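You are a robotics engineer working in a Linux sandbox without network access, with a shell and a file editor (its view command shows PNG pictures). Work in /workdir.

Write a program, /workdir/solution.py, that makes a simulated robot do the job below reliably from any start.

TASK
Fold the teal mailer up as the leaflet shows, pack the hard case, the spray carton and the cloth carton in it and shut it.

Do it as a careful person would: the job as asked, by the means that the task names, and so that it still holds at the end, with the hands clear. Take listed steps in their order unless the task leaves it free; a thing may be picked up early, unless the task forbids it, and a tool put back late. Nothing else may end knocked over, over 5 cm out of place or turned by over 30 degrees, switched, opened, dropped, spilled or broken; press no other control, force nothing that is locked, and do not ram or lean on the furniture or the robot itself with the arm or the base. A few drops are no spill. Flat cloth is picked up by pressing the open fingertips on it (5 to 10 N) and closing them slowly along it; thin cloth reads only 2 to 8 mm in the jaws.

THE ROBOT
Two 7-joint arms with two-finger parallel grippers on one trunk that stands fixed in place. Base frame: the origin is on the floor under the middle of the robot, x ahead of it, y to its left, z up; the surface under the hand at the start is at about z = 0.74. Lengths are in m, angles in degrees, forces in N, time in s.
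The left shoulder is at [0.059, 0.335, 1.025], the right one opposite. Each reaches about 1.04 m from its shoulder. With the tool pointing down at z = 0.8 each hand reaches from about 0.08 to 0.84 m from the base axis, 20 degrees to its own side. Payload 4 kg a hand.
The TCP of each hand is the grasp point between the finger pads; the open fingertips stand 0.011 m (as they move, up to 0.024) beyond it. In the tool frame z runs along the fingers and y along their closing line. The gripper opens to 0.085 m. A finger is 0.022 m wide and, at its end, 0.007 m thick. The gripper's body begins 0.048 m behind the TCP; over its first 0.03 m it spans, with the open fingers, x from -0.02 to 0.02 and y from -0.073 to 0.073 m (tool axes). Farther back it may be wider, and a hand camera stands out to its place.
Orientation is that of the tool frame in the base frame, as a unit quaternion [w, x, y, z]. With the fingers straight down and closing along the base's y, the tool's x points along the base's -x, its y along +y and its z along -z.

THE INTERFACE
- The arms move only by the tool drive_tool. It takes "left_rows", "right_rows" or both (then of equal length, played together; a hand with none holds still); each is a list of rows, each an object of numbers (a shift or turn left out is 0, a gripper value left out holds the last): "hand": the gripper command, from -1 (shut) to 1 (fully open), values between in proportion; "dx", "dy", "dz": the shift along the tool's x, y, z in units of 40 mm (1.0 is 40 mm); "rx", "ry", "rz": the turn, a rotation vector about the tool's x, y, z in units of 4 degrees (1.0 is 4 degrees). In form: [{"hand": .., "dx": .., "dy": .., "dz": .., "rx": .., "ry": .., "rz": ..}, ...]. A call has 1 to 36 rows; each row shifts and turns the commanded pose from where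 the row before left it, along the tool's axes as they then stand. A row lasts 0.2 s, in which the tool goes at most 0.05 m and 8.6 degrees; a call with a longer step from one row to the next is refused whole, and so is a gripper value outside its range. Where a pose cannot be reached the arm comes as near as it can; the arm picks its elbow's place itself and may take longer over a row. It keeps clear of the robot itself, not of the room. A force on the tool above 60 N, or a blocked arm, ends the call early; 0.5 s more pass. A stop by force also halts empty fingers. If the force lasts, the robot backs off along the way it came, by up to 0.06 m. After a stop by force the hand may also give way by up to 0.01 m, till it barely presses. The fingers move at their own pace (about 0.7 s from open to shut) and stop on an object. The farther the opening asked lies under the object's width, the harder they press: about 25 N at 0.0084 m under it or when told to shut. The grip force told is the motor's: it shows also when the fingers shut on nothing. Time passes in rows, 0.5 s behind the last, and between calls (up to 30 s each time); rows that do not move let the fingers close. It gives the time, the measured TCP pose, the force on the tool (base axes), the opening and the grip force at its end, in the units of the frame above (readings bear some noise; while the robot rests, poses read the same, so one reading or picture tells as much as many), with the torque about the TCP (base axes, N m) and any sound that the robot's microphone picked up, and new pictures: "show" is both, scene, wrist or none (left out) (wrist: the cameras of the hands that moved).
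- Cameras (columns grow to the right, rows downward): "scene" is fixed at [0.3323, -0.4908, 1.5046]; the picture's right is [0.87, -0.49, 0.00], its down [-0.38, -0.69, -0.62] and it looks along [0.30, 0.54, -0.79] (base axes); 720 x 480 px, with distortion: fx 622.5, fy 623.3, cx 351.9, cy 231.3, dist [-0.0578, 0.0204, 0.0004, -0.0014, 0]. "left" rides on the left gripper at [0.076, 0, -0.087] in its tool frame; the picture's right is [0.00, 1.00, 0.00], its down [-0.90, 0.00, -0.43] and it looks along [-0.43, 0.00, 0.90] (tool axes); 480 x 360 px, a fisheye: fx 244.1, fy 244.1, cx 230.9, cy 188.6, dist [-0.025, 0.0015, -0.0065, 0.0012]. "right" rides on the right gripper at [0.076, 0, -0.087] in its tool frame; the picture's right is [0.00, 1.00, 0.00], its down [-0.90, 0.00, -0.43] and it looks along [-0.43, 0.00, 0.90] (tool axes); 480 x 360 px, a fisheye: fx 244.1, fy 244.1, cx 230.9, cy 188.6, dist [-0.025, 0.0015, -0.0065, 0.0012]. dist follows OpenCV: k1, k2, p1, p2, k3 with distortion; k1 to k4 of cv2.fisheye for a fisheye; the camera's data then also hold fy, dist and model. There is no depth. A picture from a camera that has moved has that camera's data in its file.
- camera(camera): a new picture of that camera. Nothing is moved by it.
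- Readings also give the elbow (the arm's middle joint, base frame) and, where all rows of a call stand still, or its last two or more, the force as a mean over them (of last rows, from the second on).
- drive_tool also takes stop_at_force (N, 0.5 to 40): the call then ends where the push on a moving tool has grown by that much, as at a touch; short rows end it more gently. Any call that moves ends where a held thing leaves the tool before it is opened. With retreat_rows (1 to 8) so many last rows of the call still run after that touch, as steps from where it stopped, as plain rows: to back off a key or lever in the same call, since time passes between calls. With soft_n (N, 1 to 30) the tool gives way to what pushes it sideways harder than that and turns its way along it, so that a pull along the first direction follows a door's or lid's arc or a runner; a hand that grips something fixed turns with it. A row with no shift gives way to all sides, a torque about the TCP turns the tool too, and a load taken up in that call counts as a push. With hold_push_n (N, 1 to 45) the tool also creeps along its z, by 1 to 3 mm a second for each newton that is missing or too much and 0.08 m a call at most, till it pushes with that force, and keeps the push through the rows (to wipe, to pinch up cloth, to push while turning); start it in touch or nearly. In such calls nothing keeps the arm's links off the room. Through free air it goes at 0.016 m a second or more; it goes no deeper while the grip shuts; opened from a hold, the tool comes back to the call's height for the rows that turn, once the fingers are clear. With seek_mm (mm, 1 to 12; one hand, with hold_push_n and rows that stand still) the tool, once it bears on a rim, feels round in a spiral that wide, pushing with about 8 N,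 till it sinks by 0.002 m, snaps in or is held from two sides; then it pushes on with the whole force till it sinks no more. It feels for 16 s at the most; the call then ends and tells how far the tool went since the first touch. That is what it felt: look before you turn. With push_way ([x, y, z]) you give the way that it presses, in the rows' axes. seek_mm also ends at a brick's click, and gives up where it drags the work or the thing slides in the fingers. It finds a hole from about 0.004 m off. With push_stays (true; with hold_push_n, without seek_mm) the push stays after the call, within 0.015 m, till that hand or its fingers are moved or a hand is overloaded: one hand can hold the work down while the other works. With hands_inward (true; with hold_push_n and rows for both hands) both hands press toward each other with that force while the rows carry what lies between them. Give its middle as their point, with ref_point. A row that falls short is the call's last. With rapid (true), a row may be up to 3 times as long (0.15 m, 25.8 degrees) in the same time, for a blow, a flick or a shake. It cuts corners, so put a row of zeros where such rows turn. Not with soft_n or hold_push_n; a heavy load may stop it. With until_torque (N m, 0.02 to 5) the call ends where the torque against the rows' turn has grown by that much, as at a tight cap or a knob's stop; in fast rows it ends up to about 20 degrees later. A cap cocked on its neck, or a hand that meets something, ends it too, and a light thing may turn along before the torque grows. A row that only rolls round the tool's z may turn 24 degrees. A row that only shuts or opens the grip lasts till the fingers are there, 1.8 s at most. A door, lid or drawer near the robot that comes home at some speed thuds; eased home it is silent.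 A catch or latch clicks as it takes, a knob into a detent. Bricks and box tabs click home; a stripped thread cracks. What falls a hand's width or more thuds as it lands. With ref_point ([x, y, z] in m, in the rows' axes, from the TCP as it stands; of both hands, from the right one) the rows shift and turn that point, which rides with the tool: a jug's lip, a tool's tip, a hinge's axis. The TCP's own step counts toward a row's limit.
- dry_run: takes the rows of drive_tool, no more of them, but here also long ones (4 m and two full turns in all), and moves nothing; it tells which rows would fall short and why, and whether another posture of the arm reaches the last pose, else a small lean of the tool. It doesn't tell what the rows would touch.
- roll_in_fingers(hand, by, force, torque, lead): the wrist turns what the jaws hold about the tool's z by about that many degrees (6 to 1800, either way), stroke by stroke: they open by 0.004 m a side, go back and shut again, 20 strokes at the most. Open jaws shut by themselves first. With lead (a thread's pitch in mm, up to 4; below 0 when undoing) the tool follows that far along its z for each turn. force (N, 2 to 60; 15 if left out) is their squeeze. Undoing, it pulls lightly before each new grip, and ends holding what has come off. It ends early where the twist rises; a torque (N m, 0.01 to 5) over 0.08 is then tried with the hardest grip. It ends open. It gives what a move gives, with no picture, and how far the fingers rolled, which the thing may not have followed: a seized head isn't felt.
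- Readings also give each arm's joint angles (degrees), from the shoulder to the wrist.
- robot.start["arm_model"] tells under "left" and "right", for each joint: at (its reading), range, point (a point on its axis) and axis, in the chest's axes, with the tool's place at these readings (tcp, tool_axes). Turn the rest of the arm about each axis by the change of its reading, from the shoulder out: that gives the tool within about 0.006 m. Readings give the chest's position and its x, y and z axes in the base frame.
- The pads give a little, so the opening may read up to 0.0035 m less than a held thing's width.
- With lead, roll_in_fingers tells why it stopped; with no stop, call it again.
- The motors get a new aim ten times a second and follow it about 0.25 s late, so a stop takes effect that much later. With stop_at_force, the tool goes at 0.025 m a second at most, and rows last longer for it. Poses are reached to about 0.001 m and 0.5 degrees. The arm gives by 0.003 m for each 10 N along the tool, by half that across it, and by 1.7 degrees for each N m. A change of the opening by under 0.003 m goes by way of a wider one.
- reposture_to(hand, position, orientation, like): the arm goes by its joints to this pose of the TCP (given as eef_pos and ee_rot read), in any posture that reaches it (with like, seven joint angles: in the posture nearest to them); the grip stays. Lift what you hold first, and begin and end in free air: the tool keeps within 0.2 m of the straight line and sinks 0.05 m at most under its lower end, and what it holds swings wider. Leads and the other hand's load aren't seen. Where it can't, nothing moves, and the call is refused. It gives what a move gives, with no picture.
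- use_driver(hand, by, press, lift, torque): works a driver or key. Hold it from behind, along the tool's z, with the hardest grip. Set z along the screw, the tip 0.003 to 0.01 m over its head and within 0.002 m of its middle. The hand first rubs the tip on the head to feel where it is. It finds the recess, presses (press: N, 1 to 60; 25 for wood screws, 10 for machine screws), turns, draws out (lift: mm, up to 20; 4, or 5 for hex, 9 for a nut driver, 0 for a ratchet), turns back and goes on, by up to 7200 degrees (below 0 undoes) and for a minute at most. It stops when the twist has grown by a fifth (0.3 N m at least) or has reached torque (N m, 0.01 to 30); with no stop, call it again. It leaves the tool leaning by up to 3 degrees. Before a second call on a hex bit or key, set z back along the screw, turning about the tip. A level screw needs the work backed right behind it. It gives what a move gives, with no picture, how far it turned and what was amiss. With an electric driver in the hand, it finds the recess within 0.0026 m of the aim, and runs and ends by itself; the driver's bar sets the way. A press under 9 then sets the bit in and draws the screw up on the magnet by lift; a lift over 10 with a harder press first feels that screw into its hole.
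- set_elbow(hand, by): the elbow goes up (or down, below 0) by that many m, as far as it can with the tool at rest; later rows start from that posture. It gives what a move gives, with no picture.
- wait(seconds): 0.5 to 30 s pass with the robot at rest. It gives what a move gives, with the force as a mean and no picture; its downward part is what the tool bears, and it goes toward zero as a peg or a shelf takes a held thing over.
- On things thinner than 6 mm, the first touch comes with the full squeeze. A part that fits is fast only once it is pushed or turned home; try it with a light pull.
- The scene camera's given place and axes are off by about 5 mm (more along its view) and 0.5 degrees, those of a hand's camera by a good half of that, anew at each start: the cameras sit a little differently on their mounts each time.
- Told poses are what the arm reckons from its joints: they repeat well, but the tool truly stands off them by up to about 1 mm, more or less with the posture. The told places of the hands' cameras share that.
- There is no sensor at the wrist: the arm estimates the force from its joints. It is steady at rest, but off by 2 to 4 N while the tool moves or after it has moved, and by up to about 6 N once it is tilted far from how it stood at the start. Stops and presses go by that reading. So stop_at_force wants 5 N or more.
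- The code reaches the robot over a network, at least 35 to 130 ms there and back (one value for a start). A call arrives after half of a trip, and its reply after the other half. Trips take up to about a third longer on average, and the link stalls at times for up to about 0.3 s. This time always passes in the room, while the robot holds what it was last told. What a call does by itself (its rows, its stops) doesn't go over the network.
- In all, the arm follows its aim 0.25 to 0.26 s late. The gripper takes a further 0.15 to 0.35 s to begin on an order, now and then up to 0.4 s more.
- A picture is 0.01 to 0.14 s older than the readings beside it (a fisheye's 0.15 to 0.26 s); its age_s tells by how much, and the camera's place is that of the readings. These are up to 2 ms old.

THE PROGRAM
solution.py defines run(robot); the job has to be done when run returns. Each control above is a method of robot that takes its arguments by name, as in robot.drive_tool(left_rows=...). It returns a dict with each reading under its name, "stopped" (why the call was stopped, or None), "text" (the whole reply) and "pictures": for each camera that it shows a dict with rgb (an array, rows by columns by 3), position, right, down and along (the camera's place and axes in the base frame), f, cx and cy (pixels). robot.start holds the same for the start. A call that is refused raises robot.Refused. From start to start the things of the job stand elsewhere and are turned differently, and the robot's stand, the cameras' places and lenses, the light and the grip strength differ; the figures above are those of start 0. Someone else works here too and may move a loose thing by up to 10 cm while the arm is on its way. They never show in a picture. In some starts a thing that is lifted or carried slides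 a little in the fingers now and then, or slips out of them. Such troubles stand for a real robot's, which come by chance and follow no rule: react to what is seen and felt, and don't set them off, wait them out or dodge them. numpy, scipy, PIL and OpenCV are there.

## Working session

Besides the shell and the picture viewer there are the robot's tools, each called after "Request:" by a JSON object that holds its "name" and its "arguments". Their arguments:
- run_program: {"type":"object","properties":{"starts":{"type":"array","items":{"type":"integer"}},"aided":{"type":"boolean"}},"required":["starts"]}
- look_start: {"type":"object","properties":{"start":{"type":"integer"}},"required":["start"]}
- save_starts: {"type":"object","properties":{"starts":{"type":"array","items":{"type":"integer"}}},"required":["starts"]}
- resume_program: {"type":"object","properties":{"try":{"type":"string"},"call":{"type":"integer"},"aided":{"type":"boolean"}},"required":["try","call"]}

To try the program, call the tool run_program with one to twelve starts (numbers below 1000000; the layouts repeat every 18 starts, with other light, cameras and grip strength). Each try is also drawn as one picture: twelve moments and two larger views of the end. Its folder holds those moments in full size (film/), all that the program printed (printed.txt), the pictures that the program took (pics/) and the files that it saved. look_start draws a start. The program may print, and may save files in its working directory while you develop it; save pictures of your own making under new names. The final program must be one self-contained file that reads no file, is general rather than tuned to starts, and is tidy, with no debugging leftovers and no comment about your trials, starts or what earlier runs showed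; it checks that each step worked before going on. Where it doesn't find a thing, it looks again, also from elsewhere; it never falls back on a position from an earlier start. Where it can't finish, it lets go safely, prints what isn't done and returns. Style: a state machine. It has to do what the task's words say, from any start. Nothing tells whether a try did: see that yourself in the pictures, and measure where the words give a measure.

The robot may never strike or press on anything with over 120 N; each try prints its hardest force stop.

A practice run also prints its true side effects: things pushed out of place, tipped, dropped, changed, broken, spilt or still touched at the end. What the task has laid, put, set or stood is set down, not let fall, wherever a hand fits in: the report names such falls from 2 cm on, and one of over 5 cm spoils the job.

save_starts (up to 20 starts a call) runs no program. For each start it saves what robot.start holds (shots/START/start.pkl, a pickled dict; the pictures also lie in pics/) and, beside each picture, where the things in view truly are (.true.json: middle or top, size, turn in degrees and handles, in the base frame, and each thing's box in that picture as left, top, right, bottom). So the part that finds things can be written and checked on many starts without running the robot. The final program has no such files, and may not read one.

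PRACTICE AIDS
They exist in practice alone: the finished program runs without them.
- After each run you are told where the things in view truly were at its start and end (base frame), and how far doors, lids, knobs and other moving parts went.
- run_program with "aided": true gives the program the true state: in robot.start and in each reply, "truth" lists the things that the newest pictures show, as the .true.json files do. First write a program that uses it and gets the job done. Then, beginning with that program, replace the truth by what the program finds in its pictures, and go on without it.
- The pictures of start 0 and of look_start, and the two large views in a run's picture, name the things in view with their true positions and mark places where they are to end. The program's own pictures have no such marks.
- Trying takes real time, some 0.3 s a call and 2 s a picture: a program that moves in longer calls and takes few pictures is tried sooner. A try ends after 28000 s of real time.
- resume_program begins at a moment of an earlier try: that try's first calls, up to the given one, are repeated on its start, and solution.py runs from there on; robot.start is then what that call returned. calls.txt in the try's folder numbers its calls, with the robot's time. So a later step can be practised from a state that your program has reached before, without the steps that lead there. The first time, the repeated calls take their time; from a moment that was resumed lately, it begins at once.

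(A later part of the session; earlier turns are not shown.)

```bash
cd /workdir && cat src/p1_model.py && cat src/p3_job.py
```

```text
# ---------------------------------------------------------------- the mailer's shape

Panel = namedtuple("Panel", "parent hinge outward outline")


def make_panels():
    """The flat blank: each panel's parent, a point on its crease, the way it leaves it, and its outline."""
    def both(half):
        return half + [(-u, v) for u, v in reversed(half)]
    panels = {
        "floor": Panel(None, (0, 0), (0, 1), both([(103.2, -56.5), (103.2, 56.5)])),
        "front wall": Panel("floor", (0, -56.5), (0, -1), both([(4, -110), (10, -119), (100, -119), (100, -56.5)])),
        "back wall": Panel("floor", (0, 56.5), (0, 1), both([(100, 56.5), (100, 119.5)])),
        "lid": Panel("back wall", (0, 119.5), (0, 1), both([(92.2, 119.5), (92.2, 229.1)])),
        "tuck flap": Panel("lid", (0, 229.1), (0, 1), both([(85, 229.1), (85, 267), (79, 280), (66, 285.5)]))}
    for hand, s in SIDE.items():
        for name, parent, outline in (
                ("front ear", "front wall", [(100, -119), (125, -118), (150, -104.5), (150, -59.5), (100, -59.5)]),
                ("back ear", "back wall", [(100, 59.5), (150, 59.5), (150, 104.5), (125, 118), (100, 119)]),
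                ("lid wing", "lid", [(92.2, 121), (107, 125), (120, 133), (135, 152), (144, 169), (144, 203),
                                     (92.2, 222)]),
                ("outer wall", "floor", [(103.2, -58), (166.2, -58), (166.2, 58), (103.2, 58)]),
                ("wall top", hand + " outer wall", [(166.2, -58), (173.2, -58), (173.2, 58), (166.2, 58)]),
                ("inner wall", hand + " wall top", [(173.2, -53), (233, -51), (233, 51), (173.2, 53)])):
            panels[hand + " " + name] = Panel(parent, (s * outline[0][0], 0), (s, 0),
                                              [(s * u, v) for u, v in outline][::s])
    return panels


PANELS = make_panels()


def panel_places(pose, folds):
    """For each panel the turn and shift that take its flat (u, v, 0) into the base frame."""
    places = {None: (turn(EZ, pose[2]), np.array([pose[0], pose[1], TABLE + 1.5]))}
    for name, panel in PANELS.items():
        R, t = places[panel.parent]
        fold = turn([panel.outward[1], -panel.outward[0], 0], folds.get(name, 0.0))
        hinge = np.array([*panel.hinge, 0.0])
        places[name] = R @ fold, t + R @ (hinge - fold @ hinge)
    return places


# Size; whether it is gripped end to end, and how deep; its place in the box and its underside's height when let go.
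Item = namedtuple("Item", "size lengthwise depth place")
ITEMS = {"hard case": Item((155, 52, 34), False, 15, (0, 3, 6)),
         "spray carton": Item((85, 28, 22), False, 8, (41, -22, 16)),
         "cloth carton": Item((66, 38, 18), True, 7, (-40, -23, 17))}


# ---------------------------------------------------------------- the job

TIP_CORNERS = np.array([(x, s * y, z) for x in (-11, 11) for s in (-1, 1) for y, z in ((7, 0), (15, -8))], float)
OVERHANG = 42.0


def on_face(frame, spot, outward, R, pace=SLOW):
    """The aim at which the shut fingers' foremost corner touches a face at that spot."""
    corners = TIP_CORNERS @ R.T
    return frame.aim(np.asarray(spot) - corners[np.argmin(corners @ outward)], R, pace=pace)


def wall_face(end, angle, u, r):
    """A spot on the outside of the front (end -1) or back (end 1) wall, and the outward direction there."""
    outward = np.array([0, end * sin(angle), -cos(angle)])
    return np.array([u, end * (56.5 + r * cos(angle)), 1.5 + r * sin(angle)]) + 1.5 * outward, outward


def lid_spot(angle, r, off=0.0):
    """A spot r from the lid's crease and `off` outside its middle plane, with the lid folded by this angle."""
    return np.array([0, 56.5 - r * sin(angle) + off * cos(angle), 64.5 + r * cos(angle) + off * sin(angle)])


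class Job:
    def __init__(self, robot):
        self.robot = robot
        self.arms = Arms(robot)

    def frame(self, hand="right"):
        """The mailer's frame, mirrored so that u points to that hand's side."""
        return Frame(*self.pose, SIDE[hand])

    def unfurl(self):
        self.arms.move({h: [Aim(gap=0.0)] for h in HANDS})
        for hand in HANDS:
            self.arms.repose(hand, Frame(450, 20, -90, SIDE[hand]).aim((200, 0, 250), attitude(135)))

    def slide(self, route):
        """Cages the flat blank by two opposite inside corners and takes it through these poses."""
        middle = (self.pose[2] + route[-1][2]) / 2
        pair = max((1, -1), key=lambda s: abs(sin(middle + 23 * s)))
        seat, carry = {}, {}
        for su in (1, -1):
            sign = np.array([su, su * pair, 0])
            hand = "left" if sin(middle + bearing(sign * [158, 69, 0])) > 0 else "right"
            R = attitude(90 * round((45 * SIDE[hand] - middle) / 90))
            corner = sign * ([150.8, 58.8, 0] + np.abs(R @ [11, 7.5, 0]))
            here, there = self.frame(), Frame(*route[-1])
            beside = corner + 12 * sign
            seat[hand] = [here.aim(beside + 120 * EZ, R), here.aim(beside + 15 * EZ, R), here.aim(beside, R, pace=CREEP),
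                          PAUSE, here.aim(corner, R, pace=CREEP)]
            carry[hand] = [Frame(*pose).aim(corner, R, pace=SLOW) for pose in route]
            carry[hand] += [PAUSE, PAUSE, there.aim(beside, R, pace=CREEP), there.aim(beside + 150 * EZ, R)]
        self.arms.move(seat)
        self.note("seated")  #D
        self.arms.move(carry)

    def align(self):
        self.look()
        goal = np.array([self.edge + 119 - OVERHANG, self.middle, self.pose[2] + wrap(-90 - self.pose[2])])
        n = max(2, int(abs(goal[2] - self.pose[2]) / 5) + 2)
        self.slide(np.linspace(self.pose, goal, n)[1:])
        self.look()

    def press(self, hand, u, v, lean, gap=0.0, toward=0.0):
        """Aims that pin the card at (u, v), counted toward that hand's side, to the table."""
        frame, R = self.frame(hand), attitude(0, lean, toward)
        return [frame.aim((u, v, w), R, gap, pace, at=(11, 0)) for w, pace in ((70, FAST), (12, BRISK), (-11, CREEP))]

    def lift_off(self, hand, by=80.0):
        return [self.arms.shifted(hand, 20 * EZ, pace=SLOW), self.arms.shifted(hand, by * EZ)]

    def raise_back(self):
        """Tips the blank over the table's edge to get a finger under the tuck flap, and creases the back wall."""
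        arms, left, right = self.arms, self.frame("left"), self.frame("right")
        depth = 0.36 * (self.edge + 109 - self.pose[0]) - 2
        tip = [left.aim((-25, -116, w), attitude(0), pace=pace) for w, pace in ((120, FAST), (10, BRISK), (-depth, 3))]
        hold = self.press("left", 40, -28, 10)

        def under(angle, depth=25.0):
            R = attitude(90 + angle, np.interp(angle, [20, 70], [70, 50]))
            return right.aim(wall_face(1, angle, 85, 197)[0] + R @ [0, 0, depth], R, 85.0, BRISK, at=(0, 42.5))
        beside, sweep = under(18, -20), [under(angle) for angle in span(18, 95, 7)]
        arms.repose("left", tip[0], *hold)
        arms.repose("right", beside._replace(p=beside.p + 50 * EZ), *sweep[::3])
        arms.move({"left": tip[1:], "right": [beside]})
        self.note("tipped", "right")  #D
        arms.go("right", under(18))
        arms.go("left", tip[1]._replace(pace=3), *hold)
        self.note("held", "right")  #D
        arms.go("right", *sweep, *[PAUSE] * 8, *sweep[:2:-1], under(38), under(38, -25))
        self.note("back free", "left")  #D
        arms.go("left", *self.lift_off("left"))
        self.look()

    def set_back(self):
        """Folds the back wall far over, so that it springs back to upright."""
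        arms, right = self.arms, self.frame("right")
        lift, push = attitude(180, 45), attitude(180, 20)

        def under(angle, u=67.0):
            spot = wall_face(1, angle, u, 203)[0] + [0, 13 * sin(angle), -18 - 15 * cos(angle)]
            return right.aim(spot, lift, pace=BRISK)

        def over(angle, pace=SLOW):
            return on_face(right, *wall_face(1, angle, -40, 56), push, pace)
        leaning = [on_face(right, *wall_face(1, angle, 67, 195), lift, BRISK) for angle in span(84, 124, 7)]
        hold = self.press("left", 205, 0, 10, 85.0)
        arms.repose("left", offset(hold[0], 60 * EZ), *hold)
        arms.repose("right", offset(under(30, 170), 70 * EZ), under(30, 115), under(84), over(130), over(160))
        arms.move({"left": hold, "right": [under(30, 115), under(30)]})
        arms.go("right", *map(under, span(30, 84, 7)), *leaning)
        arms.go("right", over(128, BRISK), over(143), over(170, 3))
        arms.wait(6)
        arms.go("right", over(177, 3))
        arms.wait(12)
        self.note("back deep", "left")  #D
        arms.go("right", over(150), over(130), *leaning[::-1], under(80), under(70))
        arms.go("right", arms.shifted("right", right.axes @ [130, 0, 0]))
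        self.look()

    def front_grip(self, hand, angle, gap, pace=SLOW):
        """The aim at which that hand has the front wall, standing at this angle, between its pads."""
        R = turn(EX, 90 - angle) @ attitude(90 + 90 * SIDE[hand], np.interp(angle, [55, 90], [0, 18]))
        spot, outward = wall_face(-1, angle, 52, 37)
        return self.frame(hand).aim(spot - 1.5 * outward, R, gap, pace)

    def raise_front(self):
        """Lifts the overhanging front wall and takes the mailer by it to the work place."""
        arms, left, right = self.arms, self.frame("left"), self.frame("right")
        R = attitude(180, 37, -90)

        def under(angle, depth=12.0, below=0.0):
            return right.aim(wall_face(-1, angle, 52, 62.5)[0] + R @ [0, -below, depth], R, 30.0, SLOW, at=(0, -15))
        start = under(0, 12, 5)
        beside = offset(start, right.axes @ [0, -12, 0], BRISK)
        path = [right.aim((52, -135, 70), attitude(180, 15, -90), 30.0), offset(beside, 35 * EZ, BRISK),
                beside, start, *map(under, span(0, 53, 6)), under(53, 25.5)]
        upright = [self.front_grip("right", angle, 0.0) for angle in span(53, 90, 8)]
        hold = self.press("left", 55, 0, 25, toward=40)
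        arms.move({"left": hold, "right": [right.aim((200, 0, 170), attitude(180, 15))]})
        arms.repose("right", right.aim((90, -125, 150), attitude(180)), *path, *upright)
        arms.go("right", *path[:3], PAUSE, *path[3:])
        arms.go("right", self.front_grip("right", 53, 0.0, 3), PAUSE, PAUSE)
        self.note("pinched", "right")  #D
        arms.go("left", hold[1]._replace(pace=SLOW), hold[0], left.aim((150, 60, 190), attitude(0)))
        arms.go("right", *upright)
        self.look()

    def carry(self, hand, goal):
        """Takes the mailer, pinched by its front wall, to another place on the table."""
        here, there, aim = self.frame(), Frame(*goal), self.arms.aim[hand]
        end = Aim(there.point(here.local(aim.p)), there.axes @ here.axes.T @ aim.R, pace=SLOW)
        self.arms.go(hand, self.arms.shifted(hand, 15 * EZ, pace=SLOW), offset(end, 15 * EZ, BRISK), end)
        self.pose = np.array(goal, float)

    def to_work(self):
        self.carry("right", (min(485, self.edge + 185), self.middle - 85, -90))
        loose = self.front_grip("right", 53, 50.0)
        self.arms.go("right", *[self.front_grip("right", angle, 0.0) for angle in span(90, 53, 8)], Aim(gap=50.0),
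                     offset(loose, -50 * loose.R[:, 2], BRISK), self.frame().aim((200, -60, 170), attitude(180, 15)))
        self.look()

    def regrip_front(self):
        arms = self.arms
        loose = self.front_grip("right", 50, 55.0)
        before = offset(loose, -50 * loose.R[:, 2])
        upright = [self.front_grip("right", angle, 0.0) for angle in span(50, 90, 8)]
        arms.go("right", self.frame().aim((200, -60, 170), attitude(180, 15)))
        arms.repose("right", self.frame().aim((90, -125, 150), attitude(180)), before, loose, *upright)
        arms.go("right", before, loose, PAUSE, self.front_grip("right", 50, 0.0, 3), PAUSE, PAUSE)
        self.note("pinched", "right")  #D
        arms.go("right", *upright)
        arms.go("left", *self.lift_off("left"))
        if self.pose[0] < 470:
            self.carry("right", (485, self.middle - 85, -90))
        arms.go("right", arms.shifted("right", -6 * EZ, pace=CREEP))
        self.look()

    def fold_flap(self, hand, end, hinge, height, reach, first, last):
        """Pushes a flap with an upright crease round and far over, so that it springs back to square."""
        arms, frame = self.arms, self.frame(hand)

        def behind(angle, out=0.0, up=0.0, pace=SLOW):
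            outward, r = np.array([sin(angle), end * cos(angle), 0]), reach + out
            spot = np.array([hinge + r * cos(angle), end * (56.5 - r * sin(angle)), height + up]) + 1.5 * outward
            toward = np.interp(angle, [-40, 0, 150], [25, 0, -45] if end > 0 else [0, 0, 20])
            return on_face(frame, spot, outward, attitude(toward, 40 if end > 0 else 30, toward), pace)
        above, sweep = behind(first, 8, 50, FAST), [behind(angle) for angle in span(first, last, 18)]
        clear = frame.aim((200, 0, height + 72), attitude(0, 30))
        arms.repose(hand, clear, above, *sweep[::3], sweep[-1])
        arms.go(hand, offset(above, frame.axes @ [70, 0, 0]), above, behind(first), *sweep)
        arms.wait(4)
        self.note("flap held", hand, OTHER[hand])  #D
        arms.go(hand, *map(behind, span(last, 60, 18)), behind(60, 8, 62, BRISK), clear)
        self.note("flap free", hand, OTHER[hand])  #D

    def fold_ears(self, hand):
        self.fold_flap(hand, 1, 100, 28, 32, -70, 160)
        self.fold_flap(hand, -1, 100, 28, 32, -20, 156)

    def nudge(self, hand):
        """Aims that bring the back wall up square, by a light push on the lid's wing."""
        frame, R = self.frame(hand), attitude(90, 30)
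        path = [frame.aim((u, v, 130), R, 0.0, pace, at=(-11, 0))
                for u, v, pace in ((200, 100, FAST), (122, 100, BRISK), (122, 72, SLOW))]
        return [*path, offset(path[-1], frame.axes @ [0, -18, 0], 3), PAUSE, *path[::-1]]

    def fold_wing(self, hand):
        self.fold_flap(hand, 1, 92.2, 122, 36, -30, 174)

    def hand_over(self):
        arms, left = self.arms, self.frame("left")
        grasp, loose = self.front_grip("left", 90, 0.0, CREEP), self.front_grip("left", 81, 35.0)
        arms.repose("left", offset(loose, left.axes @ [45, -10, 60]), grasp)
        arms.go("left", Aim(gap=35.0), loose, grasp, *[PAUSE] * 4, offset(grasp, -6 * EZ, CREEP))
        arms.go("right", Aim(gap=35.0), *self.lift_off("right", 70), arms.shifted("right", left.axes @ [-110, 0, 70], 0.0))
        self.look()

    def roll_side(self, hand):
        arms, frame, holder = self.arms, self.frame(hand), OTHER[hand]

        def chain(angle, r):
            outward = np.array([sin(angle), 0, -cos(angle)])
            return np.array([103.2 + r * cos(angle), 0, 1.5 + r * sin(angle)]) + 1.5 * outward

        def under(angle, depth=12.0, below=0.0, pace=SLOW):
            R = attitude(90, 90 - np.clip(angle, 55, 80))
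            return frame.aim(chain(angle, 130) + R @ [0, below, depth], R, 30.0, pace, at=(0, 15))

        def tilted(lean, forward=30):
            return turn(EY, lean) @ attitude(90, forward, -90)

        def at_rim(angle, off=0.0):
            return frame.aim(chain(angle, 130) + tilted(20) @ [0, off, 16], tilted(20), 60.0, BRISK, at=(0, -43))

        def over(angle):
            spot = [103.2 - 52 * sin(angle), 0, 64.5 + 52 * cos(angle) + 1.5 * sin(angle)]
            return frame.aim(spot, tilted(20), 60.0, SLOW, at=(-11, -30 - 9 * cos(angle)))
        start, first = under(7), at_rim(33, 5)
        beside = offset(start, frame.axes @ [18, 0, 0], BRISK)
        up = [under(angle) for angle in span(9, 88, 5)]
        back = [*[under(angle, pace=BRISK) for angle in span(88, 35, 10)], under(35, -25, 0, BRISK)]
        above = offset(first, 50 * EZ, BRISK)
        roll = [*self.nudge(hand), above, first, *map(at_rim, span(33, 80, 7)), *map(over, [0, *span(0, 90, 12)])]
        arms.repose(hand, offset(beside, frame.axes @ [-20, 0, 110]), beside, *up, *back, *roll, self.astride(hand, 10, 10))
        arms.go(hand, offset(beside, 40 * EZ, BRISK), beside)
        down = arms.aim[holder]
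        arms.go(holder, arms.shifted(holder, 35 * EZ, pace=CREEP))
        arms.go(hand, start)
        arms.move({hand: [under(9)], holder: [down._replace(pace=CREEP)]})
        arms.go(hand, *up, *back)
        self.note("back", hand, holder)  #D
        arms.go(hand, arms.shifted(hand, 30 * EZ), *roll[:11])
        for k in range(11, len(roll), 2):  #D
            arms.go(hand, *roll[k:k + 2]); self.note("roll", hand)  #D
        self.latch(hand)

    def astride(self, hand, gap, w, lean=0, pace=CREEP):
        """The aim with one finger outside the upright side wall, the other inside, and their tips at height w."""
        R = turn(EY, lean) @ attitude(90, 33, -90)
        return self.frame(hand).aim([104.7 - gap * cos(lean), 3, w], R, gap, pace, at=(-11, -gap / 2))

    def latch(self, hand):
        """Squeezes the inner wall home, and seats its tabs with the palm."""
        arms, frame, astride = self.arms, self.frame(hand), partial(self.astride, hand)
        arms.go(hand, astride(52, 55, 15), astride(46, 42, 8), astride(38, 36, 4), astride(32, 22), astride(32, 10))
        self.note("astride", hand)  #D
        home = astride(10, 10)
        arms.go(hand, astride(20, 10), home._replace(gap=4.0), *[PAUSE] * 4)
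        self.note("squeezed", hand)  #D
        arms.go(hand, Aim(gap=11.0), arms.shifted(hand, -11 * EZ, pace=3), PAUSE, Aim(gap=4.0), PAUSE)
        self.note("pressed", hand)  #D
        arms.go(hand, home, Aim(gap=32.0), astride(32, 36, pace=SLOW), astride(32, 95, pace=BRISK),
                frame.aim((190, -20, 110), attitude(90, 25, -90)))
        self.note("side done", hand)  #D

    def crease_lid(self):
        """Takes the tuck flap and bends it forward and the lid back, out of the way for packing."""
        arms, right = self.arms, self.frame("right")

        def grip(share, gap=0.0, pace=SLOW):
            lid, flap = -70 * share, 55 * share
            spot = lid_spot(lid, 109.6) + 24 * np.array([0, -sin(flap), cos(flap)]) + 22 * EX
            return right.aim(spot, turn(EX, flap) @ attitude(180, 14), gap, pace)
        sweep, start = [grip(share) for share in span(0, 1, 0.1)], grip(0, 60.0, BRISK)
        arms.repose("right", offset(start, right.axes @ [60, 0, 70]), start, *sweep[::3])
        arms.go("right", offset(start, 55 * EZ), start, PAUSE, grip(0, pace=3), *[PAUSE] * 4)
        self.note("tuck pinched", "right")  #D
        arms.go("right", *sweep, *[PAUSE] * 5)
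        self.note("tuck bent", "right", "scene")  #D
        loose = grip(0.56, 60.0)
        arms.go("right", *map(grip, span(1, 0.56, 0.1)), Aim(gap=60.0), offset(loose, -55 * loose.R[:, 2], BRISK))
        self.note("tuck free", "right", "scene")  #D
        arms.move({"left": [Aim(gap=35.0), *self.lift_off("left", 70), arms.shifted("left", right.axes @ [-110, 0, 110])],
                   "right": [right.aim((200, 0, 230), attitude(180))]})
        self.look()

    def steady(self, hand):
        """Pins the box by the top of that hand's side wall, clear of the opening."""
        frame, R = self.frame(hand), attitude(0, 25)
        path = [frame.aim((u, -5, w), R, 0.0, pace, at=(-11, 0))
                for u, w, pace in ((150, 150, FAST), (99, 90, BRISK), (99, 76, SLOW), (99, 62, CREEP))]
        self.arms.repose(hand, *path)
        self.arms.go(hand, *path[1:], PAUSE)

    def unsteady(self, hand):
        self.arms.go(hand, *self.lift_off(hand, 30), self.frame(hand).aim((220, 0, 180), attitude(0, 10)))

    def pick(self, hand, name, place):
        """Grips the thing as it will be held at `place`, a frame, and lifts it. Returns the aim for there."""
        arms, item = self.arms, ITEMS[name]
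        x, y, yaw = self.items[name]
        width = item.size[0 if item.lengthwise else 1]
        R = attitude(90, 12, -90) if item.lengthwise else attitude(0)

        def grip(frame):
            return frame.aim((0, 0, item.size[2] - item.depth), R, width, SLOW)
        # Of the two ways round, take the one that keeps the camera away from the shoulder.
        away = unit(np.array([x, y]) - shoulder(hand)[:2])
        here = max((grip(Frame(x, y, yaw + half, SIDE[hand])) for half in (0, 180)), key=lambda aim: aim.R[:2, 0] @ away)
        here, there = here._replace(gap=85.0), grip(place)._replace(gap=width - 9)
        arms.repose(hand, offset(here, 110 * EZ), here, offset(there, 90 * EZ), there)
        arms.go(hand, offset(here, 50 * EZ), here, PAUSE, Aim(gap=width - 9))
        self.note("gripped " + name)  #D
        arms.carrying = True
        arms.go(hand, arms.shifted(hand, 15 * EZ, pace=SLOW))
        return there

    def put(self, hand, name, aim, height):
        arms = self.arms
        arms.go(hand, arms.shifted(hand, (height - 15) * EZ, pace=BRISK))
        arms.go(hand, aim._replace(p=np.r_[aim.p[:2], arms.aim[hand].p[2]], pace=BRISK), PAUSE, aim, PAUSE)
        self.note("lowered " + name, hand)  #D
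        arms.carrying = False
        arms.go(hand, Aim(gap=aim.gap + 14), PAUSE, *self.lift_off(hand, 90))

    def park(self, hand, name, x, y, yaw):
        self.put(hand, name, self.pick(hand, name, Frame(x, y, yaw, SIDE[hand])), 45)

    def pack(self, hand, name):
        item = ITEMS[name]
        place = Frame(*self.frame().point((*item.place[:2], 0))[:2], self.pose[2], SIDE[hand])
        self.put(hand, name, offset(self.pick(hand, name, place), item.place[2] * EZ, SLOW), 85)
        self.look()

    def push_back(self, hand):
        """Squares the case up against the back wall, with two fingers."""
        frame, R = self.frame(hand), attitude(90, 3, -90)
        path = [frame.aim((0, v, w), R, 70.0, pace) for v, w, pace in ((-45, 110, FAST), (-36, 70, BRISK), (-36, 22, SLOW))]
        push = frame.aim((0, 3, 20), attitude(90, 20, -90), 70.0, CREEP, at=(11, 0))
        self.arms.repose(hand, *path, push)
        self.arms.go(hand, *path[1:], push, PAUSE)
        self.note("pushed", hand)  #D
        self.arms.go(hand, offset(push, frame.axes @ [0, -6, 5], SLOW), offset(push, frame.axes @ [0, -30, 100], BRISK))
        self.look()

    def shut(self):
        """Brings the lid over with one finger, while the other curls the tuck flap in behind the front wall."""
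        arms, right = self.arms, self.frame("right")

        def behind(lid, r, lean, gap=85.0, pace=SLOW, beyond=0.0):
            R = turn(EX, -lean) @ attitude(0, 14)
            return right.aim(lid_spot(lid, r, 1.5) + 15 * EX + beyond * R[:, 2], R, gap, pace, at=(11, -gap / 2))

        def curl(lid, flap, r, reach, pace=CREEP):
            rear = lid_spot(lid, r, 1.5)
            front = lid_spot(lid, 109.6) + lid_spot(lid + flap, reach, 1.5) - lid_spot(0, 0)
            return behind(lid, r, -bearing((rear - front)[1:]), np.linalg.norm(rear - front), pace)

        def hook(lid):
            return behind(lid, 109.6, 18, beyond=16)
        first = offset(hook(-45), right.axes @ [0, 10, 0], BRISK)
        sweep = [hook(lid) for lid in span(-45, 20, 8)]
        arms.repose("right", offset(first, 100 * EZ), first, *sweep[::3], curl(66, 108, 72, 28))
        arms.go("right", Aim(gap=85.0), first, *sweep)
        self.note("lid 20", "right")  #D
        arms.go("right", behind(30, 88, 22), behind(42, 82, 18), PAUSE)
        self.note("lid 42", "right")  #D
        arms.go("right", curl(44, 70, 78, 32), curl(46, 90, 75, 30), curl(48, 112, 72, 30), *[PAUSE] * 4)
        self.note("curled", "right")  #D
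        arms.go("right", curl(58, 112, 72, 29), curl(64, 111, 72, 28), curl(70, 107, 72, 26), PAUSE)
        self.note("entered", "right")  #D
        arms.go("right", behind(73, 80, 10, 60.0, CREEP), behind(80, 88, 15, 85.0, CREEP), behind(90, 92, 15, pace=CREEP), behind(93, 92, 15, pace=3), PAUSE)
        self.note("down", "right")  #D
        arms.wait(10)
        arms.go("right", *self.lift_off("right", 100))
        self.note("free", "right")  #D
```

```bash
cd /workdir && cat dev/harness.py build.py dev/steps.sh dev/chk.sh dev/fake.py; cat dev/x.py; ls dev
```

```text
import pickle
CASE, SPRAY, CLOTH = ITEMS
SHORT = lambda n: ''.join(w[0] for w in n[12:].split()).upper()
class Dev(Job):
    truth = {}
    def peek(s, *cams):
        T = {}
        for c in cams:
            r = s.robot.camera(camera=c)
            for t in r.get('truth') or []: T[t['name']] = t
        s.truth.update(T); return T
    def show(s, T):
        m = T.get('teal mailer')
        return (' M %s %g %g ' % ([round(1000 * v) for v in m['centre']], m['yaw'], m['tilt']) if m else ' ') + ' '.join('%s%.0f' % (SHORT(n), t['now']) for n, t in sorted(T.items()) if 'now' in t and s.changed(n, t['now']))
    last = {}
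    def changed(s, n, v):
        if abs(s.last.get(n, 0) - v) < 1.5: return False
        s.last[n] = v; return True
    def note(s, tag, *cams):
        if getattr(s.robot, 'cloud', 0) is None: return
        a = s.arms; A = turn(EZ, -90); o = '%s t%.0f' % (tag, a.reply['t'])
        for h in HANDS:
            e = (a.measured(h).p - a.aim[h].p) @ A
            if np.linalg.norm(e) > 1.2 or abs(a.measured(h).gap - a.aim[h].gap) > 0.7: o += ' %s e%s F%s g%.1f' % (h[0].upper(), e.round(0).astype(int).tolist(), (a.force(h) @ A).round(0).astype(int).tolist(), a.measured(h).gap)
        snd = [l[:60] for l in a.heard.split('\n') if 'sound' in l or 'heard' in l or 'click' in l or 'thud' in l]; 
        print((o + s.show(s.peek(*cams))).replace(', ', ','), snd[getattr(s, 'ns', 0):] or ''); s.ns = len(snd)
    def look(s, *a, **k):
        if getattr(s.robot, 'cloud', 0) is None: return
        T = s.peek('left', 'right')
        if 'teal mailer' not in T or any(n not in s.truth for n in ITEMS): T.update(s.peek('scene'))
        m = T['teal mailer']; c = np.array(m['centre']); u = turn(EZ, m['yaw'])[:, 0]
        sc = sum((np.array(t['pivot']) - c) @ u * (('right' in n) - ('left' in n)) for n, t in T.items() if 'moves' in t)
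        s.pose = np.array([1000 * c[0], 1000 * c[1], wrap(m['yaw'] + (180 if sc < 0 else 0))])
        s.folds = {n[12:]: t['now'] for n, t in s.truth.items() if 'now' in t}
        s.items = {n: (1000 * t['centre'][0], 1000 * t['centre'][1], t['yaw']) for n, t in s.truth.items() if n in ITEMS}
        near = ['%s%s%d/%d' % (n[:2], s.frame().local(1000 * np.array(t['centre'])).round().astype(int).tolist(), wrap(t['yaw'] - s.pose[2], 180), t['tilt']) for n, t in T.items() if n in ITEMS and np.hypot(*(np.array(t['centre']) - c)[:2]) < .13]
        print('look t%.0f' % s.arms.reply['t'] + s.show(T).replace(', ', ','), *near)
    def clicks(s, n):
        if getattr(s.robot, 'cloud', 0) is not None and s.arms.heard.count('click') < n: raise Setback('no click')
    def holding(s, hand, by=0):
        a = s.arms; a.aim[hand] = a.aim[hand]._replace(p=a.aim[hand].p - by * EZ, gap=0.0)
def run(robot):
    j = Dev(robot); j.edge, j.middle = ROOM; j.arms.wall = ROOM[1] + 460
    if getattr(robot, 'cloud', 0) is None: j.pose = np.array(robot.pose, float); j.items = {'hard case': (500, ROOM[1] + 340, 43), 'spray carton': (500, ROOM[1] - 350, 10), 'cloth carton': (ROOM[0] + 320, ROOM[1] - 220, 22)}
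    for st in STEPS:
        try: eval('j.' + st + ('' if '(' in st else '()'))
        except Setback as e: print('SETBACK', st, e); j.note('setback', 'scene'); break
"""build.py E Y steps...  -> aided dev solution.py ('xp' runs dev/x.py)"""
import sys,glob
src=''.join(open(f).read() for f in sorted(glob.glob('/workdir/src/p*.py')))
x=open('/workdir/dev/x.py').read()+'Dev.xp=xp\n' if any(a.startswith('xp') for a in sys.argv[3:]) else ''
open('/workdir/solution.py','w').write(src+open('/workdir/dev/harness.py').read()+x+'ROOM=(%s,%s)\nSTEPS=%r\n'%(sys.argv[1],sys.argv[2],sys.argv[3:]))
S1='unfurl raise_back raise_front to_work set_back regrip_front fold_ears("left") roll_side("left")'
S2='fold_wing("left") hand_over fold_ears("right") roll_side("right") fold_wing("right") crease_lid'
S3='pack("left",CASE) steady("right") push_back("left") unsteady("left") unsteady("right") pack("right",SPRAY) pack("right",CLOTH) steady("left") shut unsteady("left")'
cd /workdir; python3 build.py 400 40 "$@" && python3 dev/dry.py 3 q | grep -v "{'[lr]j4': [0-9]*\(, '[lr]j4': [0-9]*\)\?}"
"""offline kinematic stand-in for the robot: pinv joints + clearances"""
import sys,pickle,numpy as np,traceback
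sys.path.insert(0,'/workdir/dev')
from kin import fk,swivel,Rot
from scipy.spatial import cKDTree
LIM=np.array([[-175,175],[-126,126],[-175,175],[2,145],[-175,175],[-117,117],[-175,175]])
def box(x0,x1,y0,y1,h0,h1,s=7):
    g=[np.linspace(a,b,max(2,int(abs(b-a)/s)+1)) for a,b in((x0,x1),(y0,y1),(h0,h1))]
    P=np.stack(np.meshgrid(*g,indexing='ij'),-1); m=np.ones(P.shape[:3],bool); m[1:-1,1:-1,1:-1]=False
    return P[m]
_c={}
def handpts(gap):
    gap=round(gap/5)*5
    if gap not in _c:
        h0=24-(np.sqrt(57.15**2-(gap/2-5.5)**2)-32.9); P=[]
        for s in(1,-1):
            P.append(box(-11,11,s*gap/2,s*(gap/2+7),h0,h0+37)); P.append(box(-11,11,s*gap/2,s*(gap/2+13),h0+6,h0+37))
            for t in np.linspace(0,1,8):
                y=(1-t)*min(73,31+gap/2)+t*62; h=(1-t)*(44+h0)+t*87
                P.append(box(-14-5*t,14+5*t,s*(gap/2*(1-t)),s*y,h-3,h+3))
        P.append(box(-19,19,-62,62,87,105)); P.append(box(60,100,-20,20,105,140)); P.append(box(-54,-32,-20,20,105,145)); P.append(box(38,90,-45,45,150,205))
        a=np.linspace(0,6.28,28)
        for h in np.arange(105,340,10): r=38 if h<160 else 45; P.append(np.c_[r*np.cos(a),r*np.sin(a),0*a+h])
        P=np.vstack(P); P[:,2]=24-P[:,2]; _c[gap]=P
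    return _c[gap]
class Fake:
    class Refused(Exception): pass
    def __init__(s,start,wall=500,quiet=False):
        d=pickle.load(open(f'/workdir/shots/{start}/start.pkl','rb')); s.d=d; s.wall=wall; s.quiet=quiet
        s.q={h:np.array(d[h+'_joint angles'],float) for h in('left','right')}; s.g={h:85. for h in s.q}; s.t=0
        s.c={h:fk(h,s.q[h])[:2] for h in s.q}; s.start={**d,**s.rep()}; s.worst={}; s.cloud=None; s.n=0
    def rep(s):
        r={'t':round(s.t,1),'stopped':None,'text':''}
        for h in s.q:
            p,R=s.c[h]; x=Rot.from_matrix(R).as_quat()
            r.update({h+'_eef_pos':list(p),h+'_ee_rot':[x[3],*x[:3]],h+'_ft_force':[0,0,0],h+'_gripper_width':s.g[h]/1000,h+'_joint angles':list(s.q[h]),h+'_elbow':list(fk(h,s.q[h])[2][3])})
        return r
    def solve(s,h):
        for i in range(3):
            p,R,P,A=fk(h,s.q[h]); J=np.vstack([np.cross(A,p-P).T,A.T]); e=np.r_[s.c[h][0]-p,Rot.from_matrix(s.c[h][1]@R.T).as_rotvec()]
            s.q[h]=s.q[h]+np.degrees(J.T@np.linalg.solve(J@J.T+1e-6*np.eye(6),e))*(0.5 if i==0 else 1)
    def check(s,m):
        pts={};arm={}
        def low(k,v): m[k]=min(m.get(k,1e9),v)
        for h in s.q:
            p,R,P,A=fk(h,s.q[h]); pts[h]=p*1000+handpts(s.g[h])@R.T; P=P*1000
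            t=np.linspace(0,1,12)[:,None]; arm[h]=np.vstack([P[1]+t*(P[3]-P[1]),P[3]+t*(P[5]-P[3]),P[5]+t*(p*1000-130*R[:,2]-P[5])])
            mg=np.minimum(s.q[h]-LIM[:,0],LIM[:,1]-s.q[h]); low(h[0]+'j%d'%(mg.argmin()+1),mg.min())
            low(h[0]+'mast',np.hypot(arm[h][:,0]+80,arm[h][:,1]).min()-80)
        low('wall',min(s.wall-arm['left'][:,1].max()-65,s.wall-pts['left'][:,1].max()))
        if hasattr(s,'room'):
            E,Y=s.room; st=np.array([[E+223,Y-490,z] for z in (780,810,845)])
            low('stack',cKDTree(st).query(arm['right'])[0].min()-50-50); low('table',min(pts[h][pts[h][:,0]>E][:,2].min(initial=999) for h in pts)-740+40)
            low('leaf',min((E+475+0.25*(pts[h][:,2]-740)-pts[h][:,0]).min() for h in pts))
        low('hh',min(99,cKDTree(pts['left']).query(pts['right'],distance_upper_bound=40)[0].min()))
        low('aa',cKDTree(arm['left']).query(arm['right'])[0].min()-95)
    def tell(s,m,what):
        s.n+=1
        st=[f for f in traceback.extract_stack() if f.name not in('move','go','repose','tell','drive_tool','reposture_to','travel')][-1]
        bad={k:round(v) for k,v in m.items() if v<(10 if 'j' in k else 25)}
        if bad or not s.quiet: print('%3d t%5.1f %-16s L%-4d %-4s'%(s.n,s.t,st.name,st.lineno,what),' '.join('%s sw%3d w%4d%4d%5d'%(h[0],swivel(h,s.q[h])[0],*s.q[h][4:]) for h in s.q),bad or '')
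    def drive_tool(s,left_rows=None,right_rows=None,**kw):
        rows={h:r for h,r in(('left',left_rows),('right',right_rows)) if r}; m={}; n=max(map(len,rows.values())); assert n<=36
        for i in range(n):
            for h,r in rows.items():
                r=r[i]; p,R=s.c[h]; d=np.array([r.get(k,0) for k in('dx','dy','dz')])*.04; w=np.array([r.get(k,0) for k in('rx','ry','rz')])*4
                assert np.linalg.norm(d)<=.0501 and np.linalg.norm(w)<=8.6
                s.c[h]=(p+R@d,R@Rot.from_rotvec(np.radians(w)).as_matrix()); s.solve(h)
                if 'hand' in r: s.g[h]=(r['hand']+1)*42.5
            s.check(m)
        s.t+=n*.2+.6; s.tell(m,''.join(h[0] for h in rows)); return s.rep()
    def reposture_to(s,hand,position,orientation,like):
        q0=s.q[hand]; m={}
        for t in np.linspace(0,1,15): s.q[hand]=q0+t*(np.array(like)-q0); s.check(m)
        s.c[hand]=(np.array(position),Rot.from_quat([*orientation[1:],orientation[0]]).as_matrix()); s.solve(hand); s.t+=5; s.tell(m,'rp'+hand[0]); return s.rep()
    def wait(s,seconds): s.t+=seconds; return s.rep()
    def camera(s,camera): return {**s.rep(),'pictures':{camera:s.d['pictures'][camera]}}
def xp(j):
    arms=j.arms; frame=j.frame('left'); hand='left'
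    def ast(gap, w, f=33, v=8): return frame.aim([104.7 - gap, v, w], attitude(90, f, -90), gap, CREEP, at=(-11, -gap / 2))
    def n(t): j.note(t+' ff%.0f g%.1f'%(arms.reply['left_finger_force'],arms.measured(hand).gap),hand)
    arms.go(hand, ast(32,16),PAUSE); n('deep')
    arms.go(hand, ast(20,16), ast(10,16)._replace(gap=0.0),*[PAUSE]*3); n('shut')
    arms.go(hand, Aim(gap=11.0)); n('eased')
    for w in (12,8,4,0):
        arms.go(hand, ast(10,w)._replace(gap=11.0),PAUSE,PAUSE); n('w%d'%w)
    arms.go(hand, Aim(gap=0.0),PAUSE); n('shut')
    arms.go(hand, ast(10,16)._replace(gap=0.0), Aim(gap=30.0), arms.shifted(hand, 70 * EZ, pace=SLOW)); n('free')
base0.py
chk.sh
dry.py
e1.py
e2.py
e3.py
e4.py
fake.py
harness.py
jl.py
kin.py
mont.py
pinv.py
steps.sh
vis.py
x.py
```

View /workdir/start0/pics/000_scene.png

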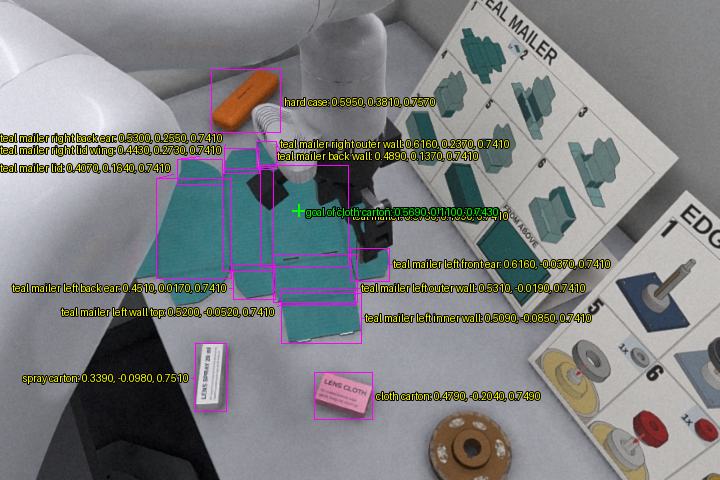

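```bash
cd /workdir && cat dev/dry.py dev/vis.py dev/mont.py; ls pics | head -50; cat runs/038_start6/printed.txt | head -40
```

```text
import sys; sys.path[:0]=['/workdir','/workdir/dev']
import solution as S, fake
for E,Y,st in ((250,0,1),(400,0,6),(350,100,9))[:int(sys.argv[1])]:
    print('== E',E,Y); S.ROOM=(E,Y+40); r=fake.Fake(st,500+Y,quiet=len(sys.argv)>2); r.pose=(E+77,Y+40,-90); r.room=(E,Y); S.run(r); print('t',round(r.t))
import numpy as np, cv2, json
from PIL import Image
def load(f):
    c=json.load(open(f.replace('.png','.json')))
    for k in ('position','right','down','along','dist'): c[k]=np.array(c[k],float)
    c['rgb']=np.array(Image.open(f).convert('RGB')); return c
def project(c,P):
    d=np.asarray(P)-c['position']; x,y,z=d@c['right'],d@c['down'],d@c['along']; k=c['dist']
    if c['model']=='fisheye':
        r=np.hypot(x,y)+1e-12; t=np.arctan2(r,z); td=t*(1+k[0]*t**2+k[1]*t**4+k[2]*t**6+k[3]*t**8); a,b=x/r*td,y/r*td
    else:
        x,y=x/z,y/z; r2=x*x+y*y; s=1+k[0]*r2+k[1]*r2**2+k[4]*r2**3
        a=x*s+2*k[2]*x*y+k[3]*(r2+2*x*x); b=y*s+k[2]*(r2+2*y*y)+2*k[3]*x*y
    return np.stack([c['f']*a+c['cx'],c['fy']*b+c['cy']],-1)
def rectify(c,o,U,V,ur,vr,res=0.0005,grid=0.02):
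    u=np.arange(ur[0],ur[1],res); v=np.arange(vr[1],vr[0],-res)
    P=np.asarray(o)+u[None,:,None]*np.asarray(U)+v[:,None,None]*np.asarray(V)
    px=project(c,P).astype(np.float32); im=cv2.remap(c['rgb'],px[...,0],px[...,1],cv2.INTER_CUBIC)
    if grid:
        ov=im.copy()
        for a in np.arange(np.ceil(ur[0]/grid),ur[1]/grid):
            x=int(round((a*grid-ur[0])/res)); cv2.line(ov,(x,0),(x,len(v)),(255,0,0),1); cv2.putText(im,'%d'%round(a*grid*1000),(x-10,10),0,0.35,(255,255,0));cv2.putText(ov,'%d'%round(a*grid*1000),(x-10,10),0,0.35,(255,255,0))
        for a in np.arange(np.ceil(vr[0]/grid),vr[1]/grid):
            y=int(round((vr[1]-a*grid)/res)); cv2.line(ov,(0,y),(len(u),y),(255,0,0),1); cv2.putText(im,'%d'%round(a*grid*1000),(0,y),0,0.35,(255,255,0));cv2.putText(ov,'%d'%round(a*grid*1000),(0,y),0,0.35,(255,255,0))
        im=cv2.addWeighted(im,0.7,ov,0.3,0)
    return im
import sys
from PIL import Image, ImageDraw
out,cols,scale=sys.argv[1],int(sys.argv[2]),float(sys.argv[3]); fs=sys.argv[4:]
ims=[Image.open(f).convert('RGB') for f in fs]
w,h=int(ims[0].width*scale),int(ims[0].height*scale)
W=Image.new('RGB',(w*cols,h*((len(ims)+cols-1)//cols)))
for i,(im,f) in enumerate(zip(ims,fs)):
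    im=im.resize((w,h),Image.LANCZOS); ImageDraw.Draw(im).text((3,3),f.split('/')[-1],fill=(255,255,0)); W.paste(im,(w*(i%cols),h*(i//cols)))
W.save(out)
a.png
all0.png
all1.png
b.png
leaf.png
m.png
look t178 M [515,-28,741] -91 0 BW86 FW90
back t198 R e[1,0,6] F[1,-1,13] g2.7 M [516,-29,741] -91 0 BW82 LLW6 LOW35 RBE-41 
nudged t203 R e[1,0,6] F[1,-1,13] g2.7 M [516,-29,741] -91 0 BW88 LBE90 
free t206 R e[1,0,6] F[1,0,13] g2.7 M [516,-29,741] -91 0 LFE85 
SETBACK roll_side("left") stopped in row 12 (left hand): the arm was blocked (upper arm on something outside); the commanded pose is now the measured one
setback t210 R e[0,0,6] F[-2,0,2] g2.7 M [516,-28,742] -91 0  
```

View /workdir/pics/leaf.png

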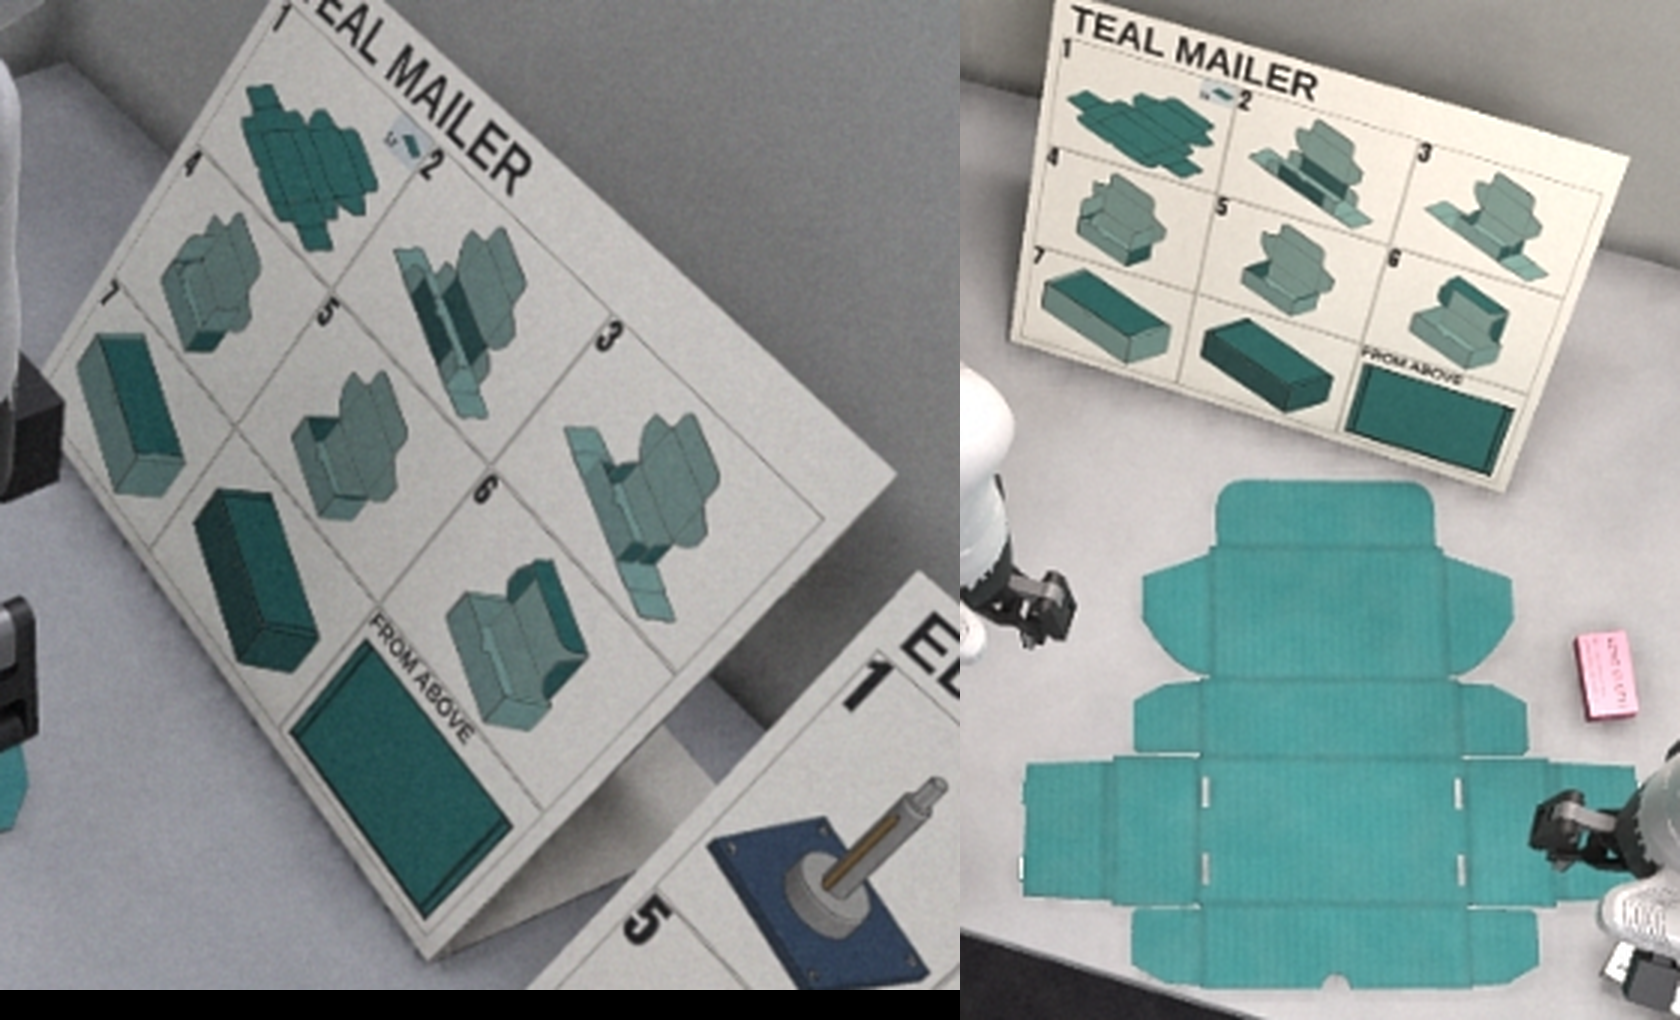

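```bash
cd /workdir && . dev/steps.sh; time sh dev/chk.sh $S1 $S2 $S3
```

```text
== E 250 0
repose right 123 True raise_back
repose right 124 True raise_front
 13 t 50.0 raise_front      L476  r    l sw-17 w -61  49  -54 r sw  9 w  79  46  -75 {'rmast': 12}
repose right 150 True set_back
 21 t 70.8 set_back         L444  lr   l sw-16 w -58  32  -54 r sw-37 w -83  88  128 {'leaf': 18}
repose right 271 False regrip_front
 29 t110.6 regrip_front     L504  r    l sw-16 w -58  32  -54 r sw-63 w-123  31  139 {'rj4': -2, 'rmast': -71}
 30 t113.0 regrip_front     L506  r    l sw-16 w -58  32  -54 r sw-43 w -77  62  139 {'rj4': 1, 'rmast': -40}
repose left 184 True roll_side
 45 t164.0 roll_side        L585  l    l sw-38 w -71  82   59 r sw-44 w -76  65  136 {'aa': -4}
 53 t178.4 roll_side        L589  l    l sw-38 w-119  38   67 r sw-44 w -76  65  136 {'aa': 18}
 54 t179.2 roll_side        L589  l    l sw-39 w-121  39   68 r sw-44 w -76  65  136 {'aa': 10}
 55 t182.0 latch            L600  l    l sw-35 w-108  11   53 r sw-44 w -76  65  136 {'aa': 8}
 56 t184.2 latch            L603  l    l sw-38 w-110  14   55 r sw-44 w -76  65  136 {'aa': 10}
 57 t186.4 latch            L605  l    l sw-40 w-113  16   57 r sw-44 w -76  65  136 {'aa': 11}
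 58 t189.6 latch            L607  l    l sw  0 w-128 -18   97 r sw-44 w -76  65  136 {'hh': 16, 'aa': 10}
repose left 364 True fold_flap
 63 t217.6 hand_over        L549  l    l sw -3 w -42  29  -83 r sw-44 w -76  65  136 {'hh': 15}
repose right 98 True roll_side
 72 t258.8 roll_side        L580  r    l sw -3 w -42  29  -83 r sw-25 w -65  68   71 {'stack': 24}
 73 t260.8 roll_side        L582  l    l sw -4 w -38  34  -88 r sw-25 w -65  68   71 {'stack': 24}
repose right 378 True fold_flap
repose right 275 True crease_lid
 95 t327.8 crease_lid       L623  r    l sw -3 w -42  29  -83 r sw 30 w 145  55  -60 {'hh': 17}
 96 t330.8 crease_lid       L626  r    l sw -3 w -42  29  -83 r sw 23 w  53  28   21 {'hh': 21}
124 t401.2 steady           L638  l    l sw  8 w -32  31  -80 r sw  9 w  25  44  -63 {'hh': 2}
125 t404.2 shut             L708  r    l sw  8 w -32  31  -80 r sw  7 w -14 102 -114 {'hh': 1}
t 433
== E 400 0
repose right 1441 True set_back
repose right 185 True regrip_front
repose left 184 True roll_side
 57 t191.2 latch            L607  l    l sw  0 w-128 -18   97 r sw 40 w  49  31   23 {'hh': 16}
repose left 364 True fold_flap
 62 t219.2 hand_over        L549  l    l sw -3 w -42  29  -83 r sw 40 w  49  31   23 {'hh': 15}
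repose right 522 True fold_flap
repose right 75 False roll_side
repose right 371 True fold_flap
repose right 275 True crease_lid
 94 t327.2 crease_lid       L623  r    l sw -3 w -42  29  -83 r sw 30 w 145  55  -60 {'hh': 17}
 95 t330.2 crease_lid       L626  r    l sw -3 w -42  29  -83 r sw 23 w  53  28   21 {'hh': 21}
123 t402.0 steady           L638  l    l sw  8 w -32  31  -80 r sw  8 w  23  43  -62 {'hh': 2}
124 t405.0 shut             L708  r    l sw  8 w -32  31  -80 r sw  5 w -15 102 -114 {'hh': 1}
t 434
== E 350 100
repose right 118 True raise_front
repose left 93 True roll_side
 57 t192.2 latch            L607  l    l sw -2 w-141  -6  125 r sw 41 w  51  33   12 {'hh': 16}
repose left 378 True fold_flap
 62 t216.6 hand_over        L549  l    l sw-29 w -69  51  -46 r sw 41 w  51  33   12 {'hh': 15}
repose right 189 True fold_flap
repose right 195 True roll_side
repose right 359 True fold_flap
repose right 235 True crease_lid
 94 t326.8 crease_lid       L623  r    l sw-29 w -69  51  -46 r sw-71 w-135  41  154 {'hh': 17}
 95 t329.8 crease_lid       L626  r    l sw-29 w -69  51  -46 r sw-54 w -72  51  113 {'hh': 21}
123 t409.0 steady           L638  l    l sw 16 w -17  31  -80 r sw 18 w  32  55  -73 {'hh': 2}
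repose right 126 True shut
124 t414.0 shut             L708  rpr  l sw 16 w -17  31  -80 r sw-159 w   2 126 -127 {'rj6': 3, 'hh': 1}
t 443
real	0m11.302s
user	0m11.414s
sys	0m0.063s
```

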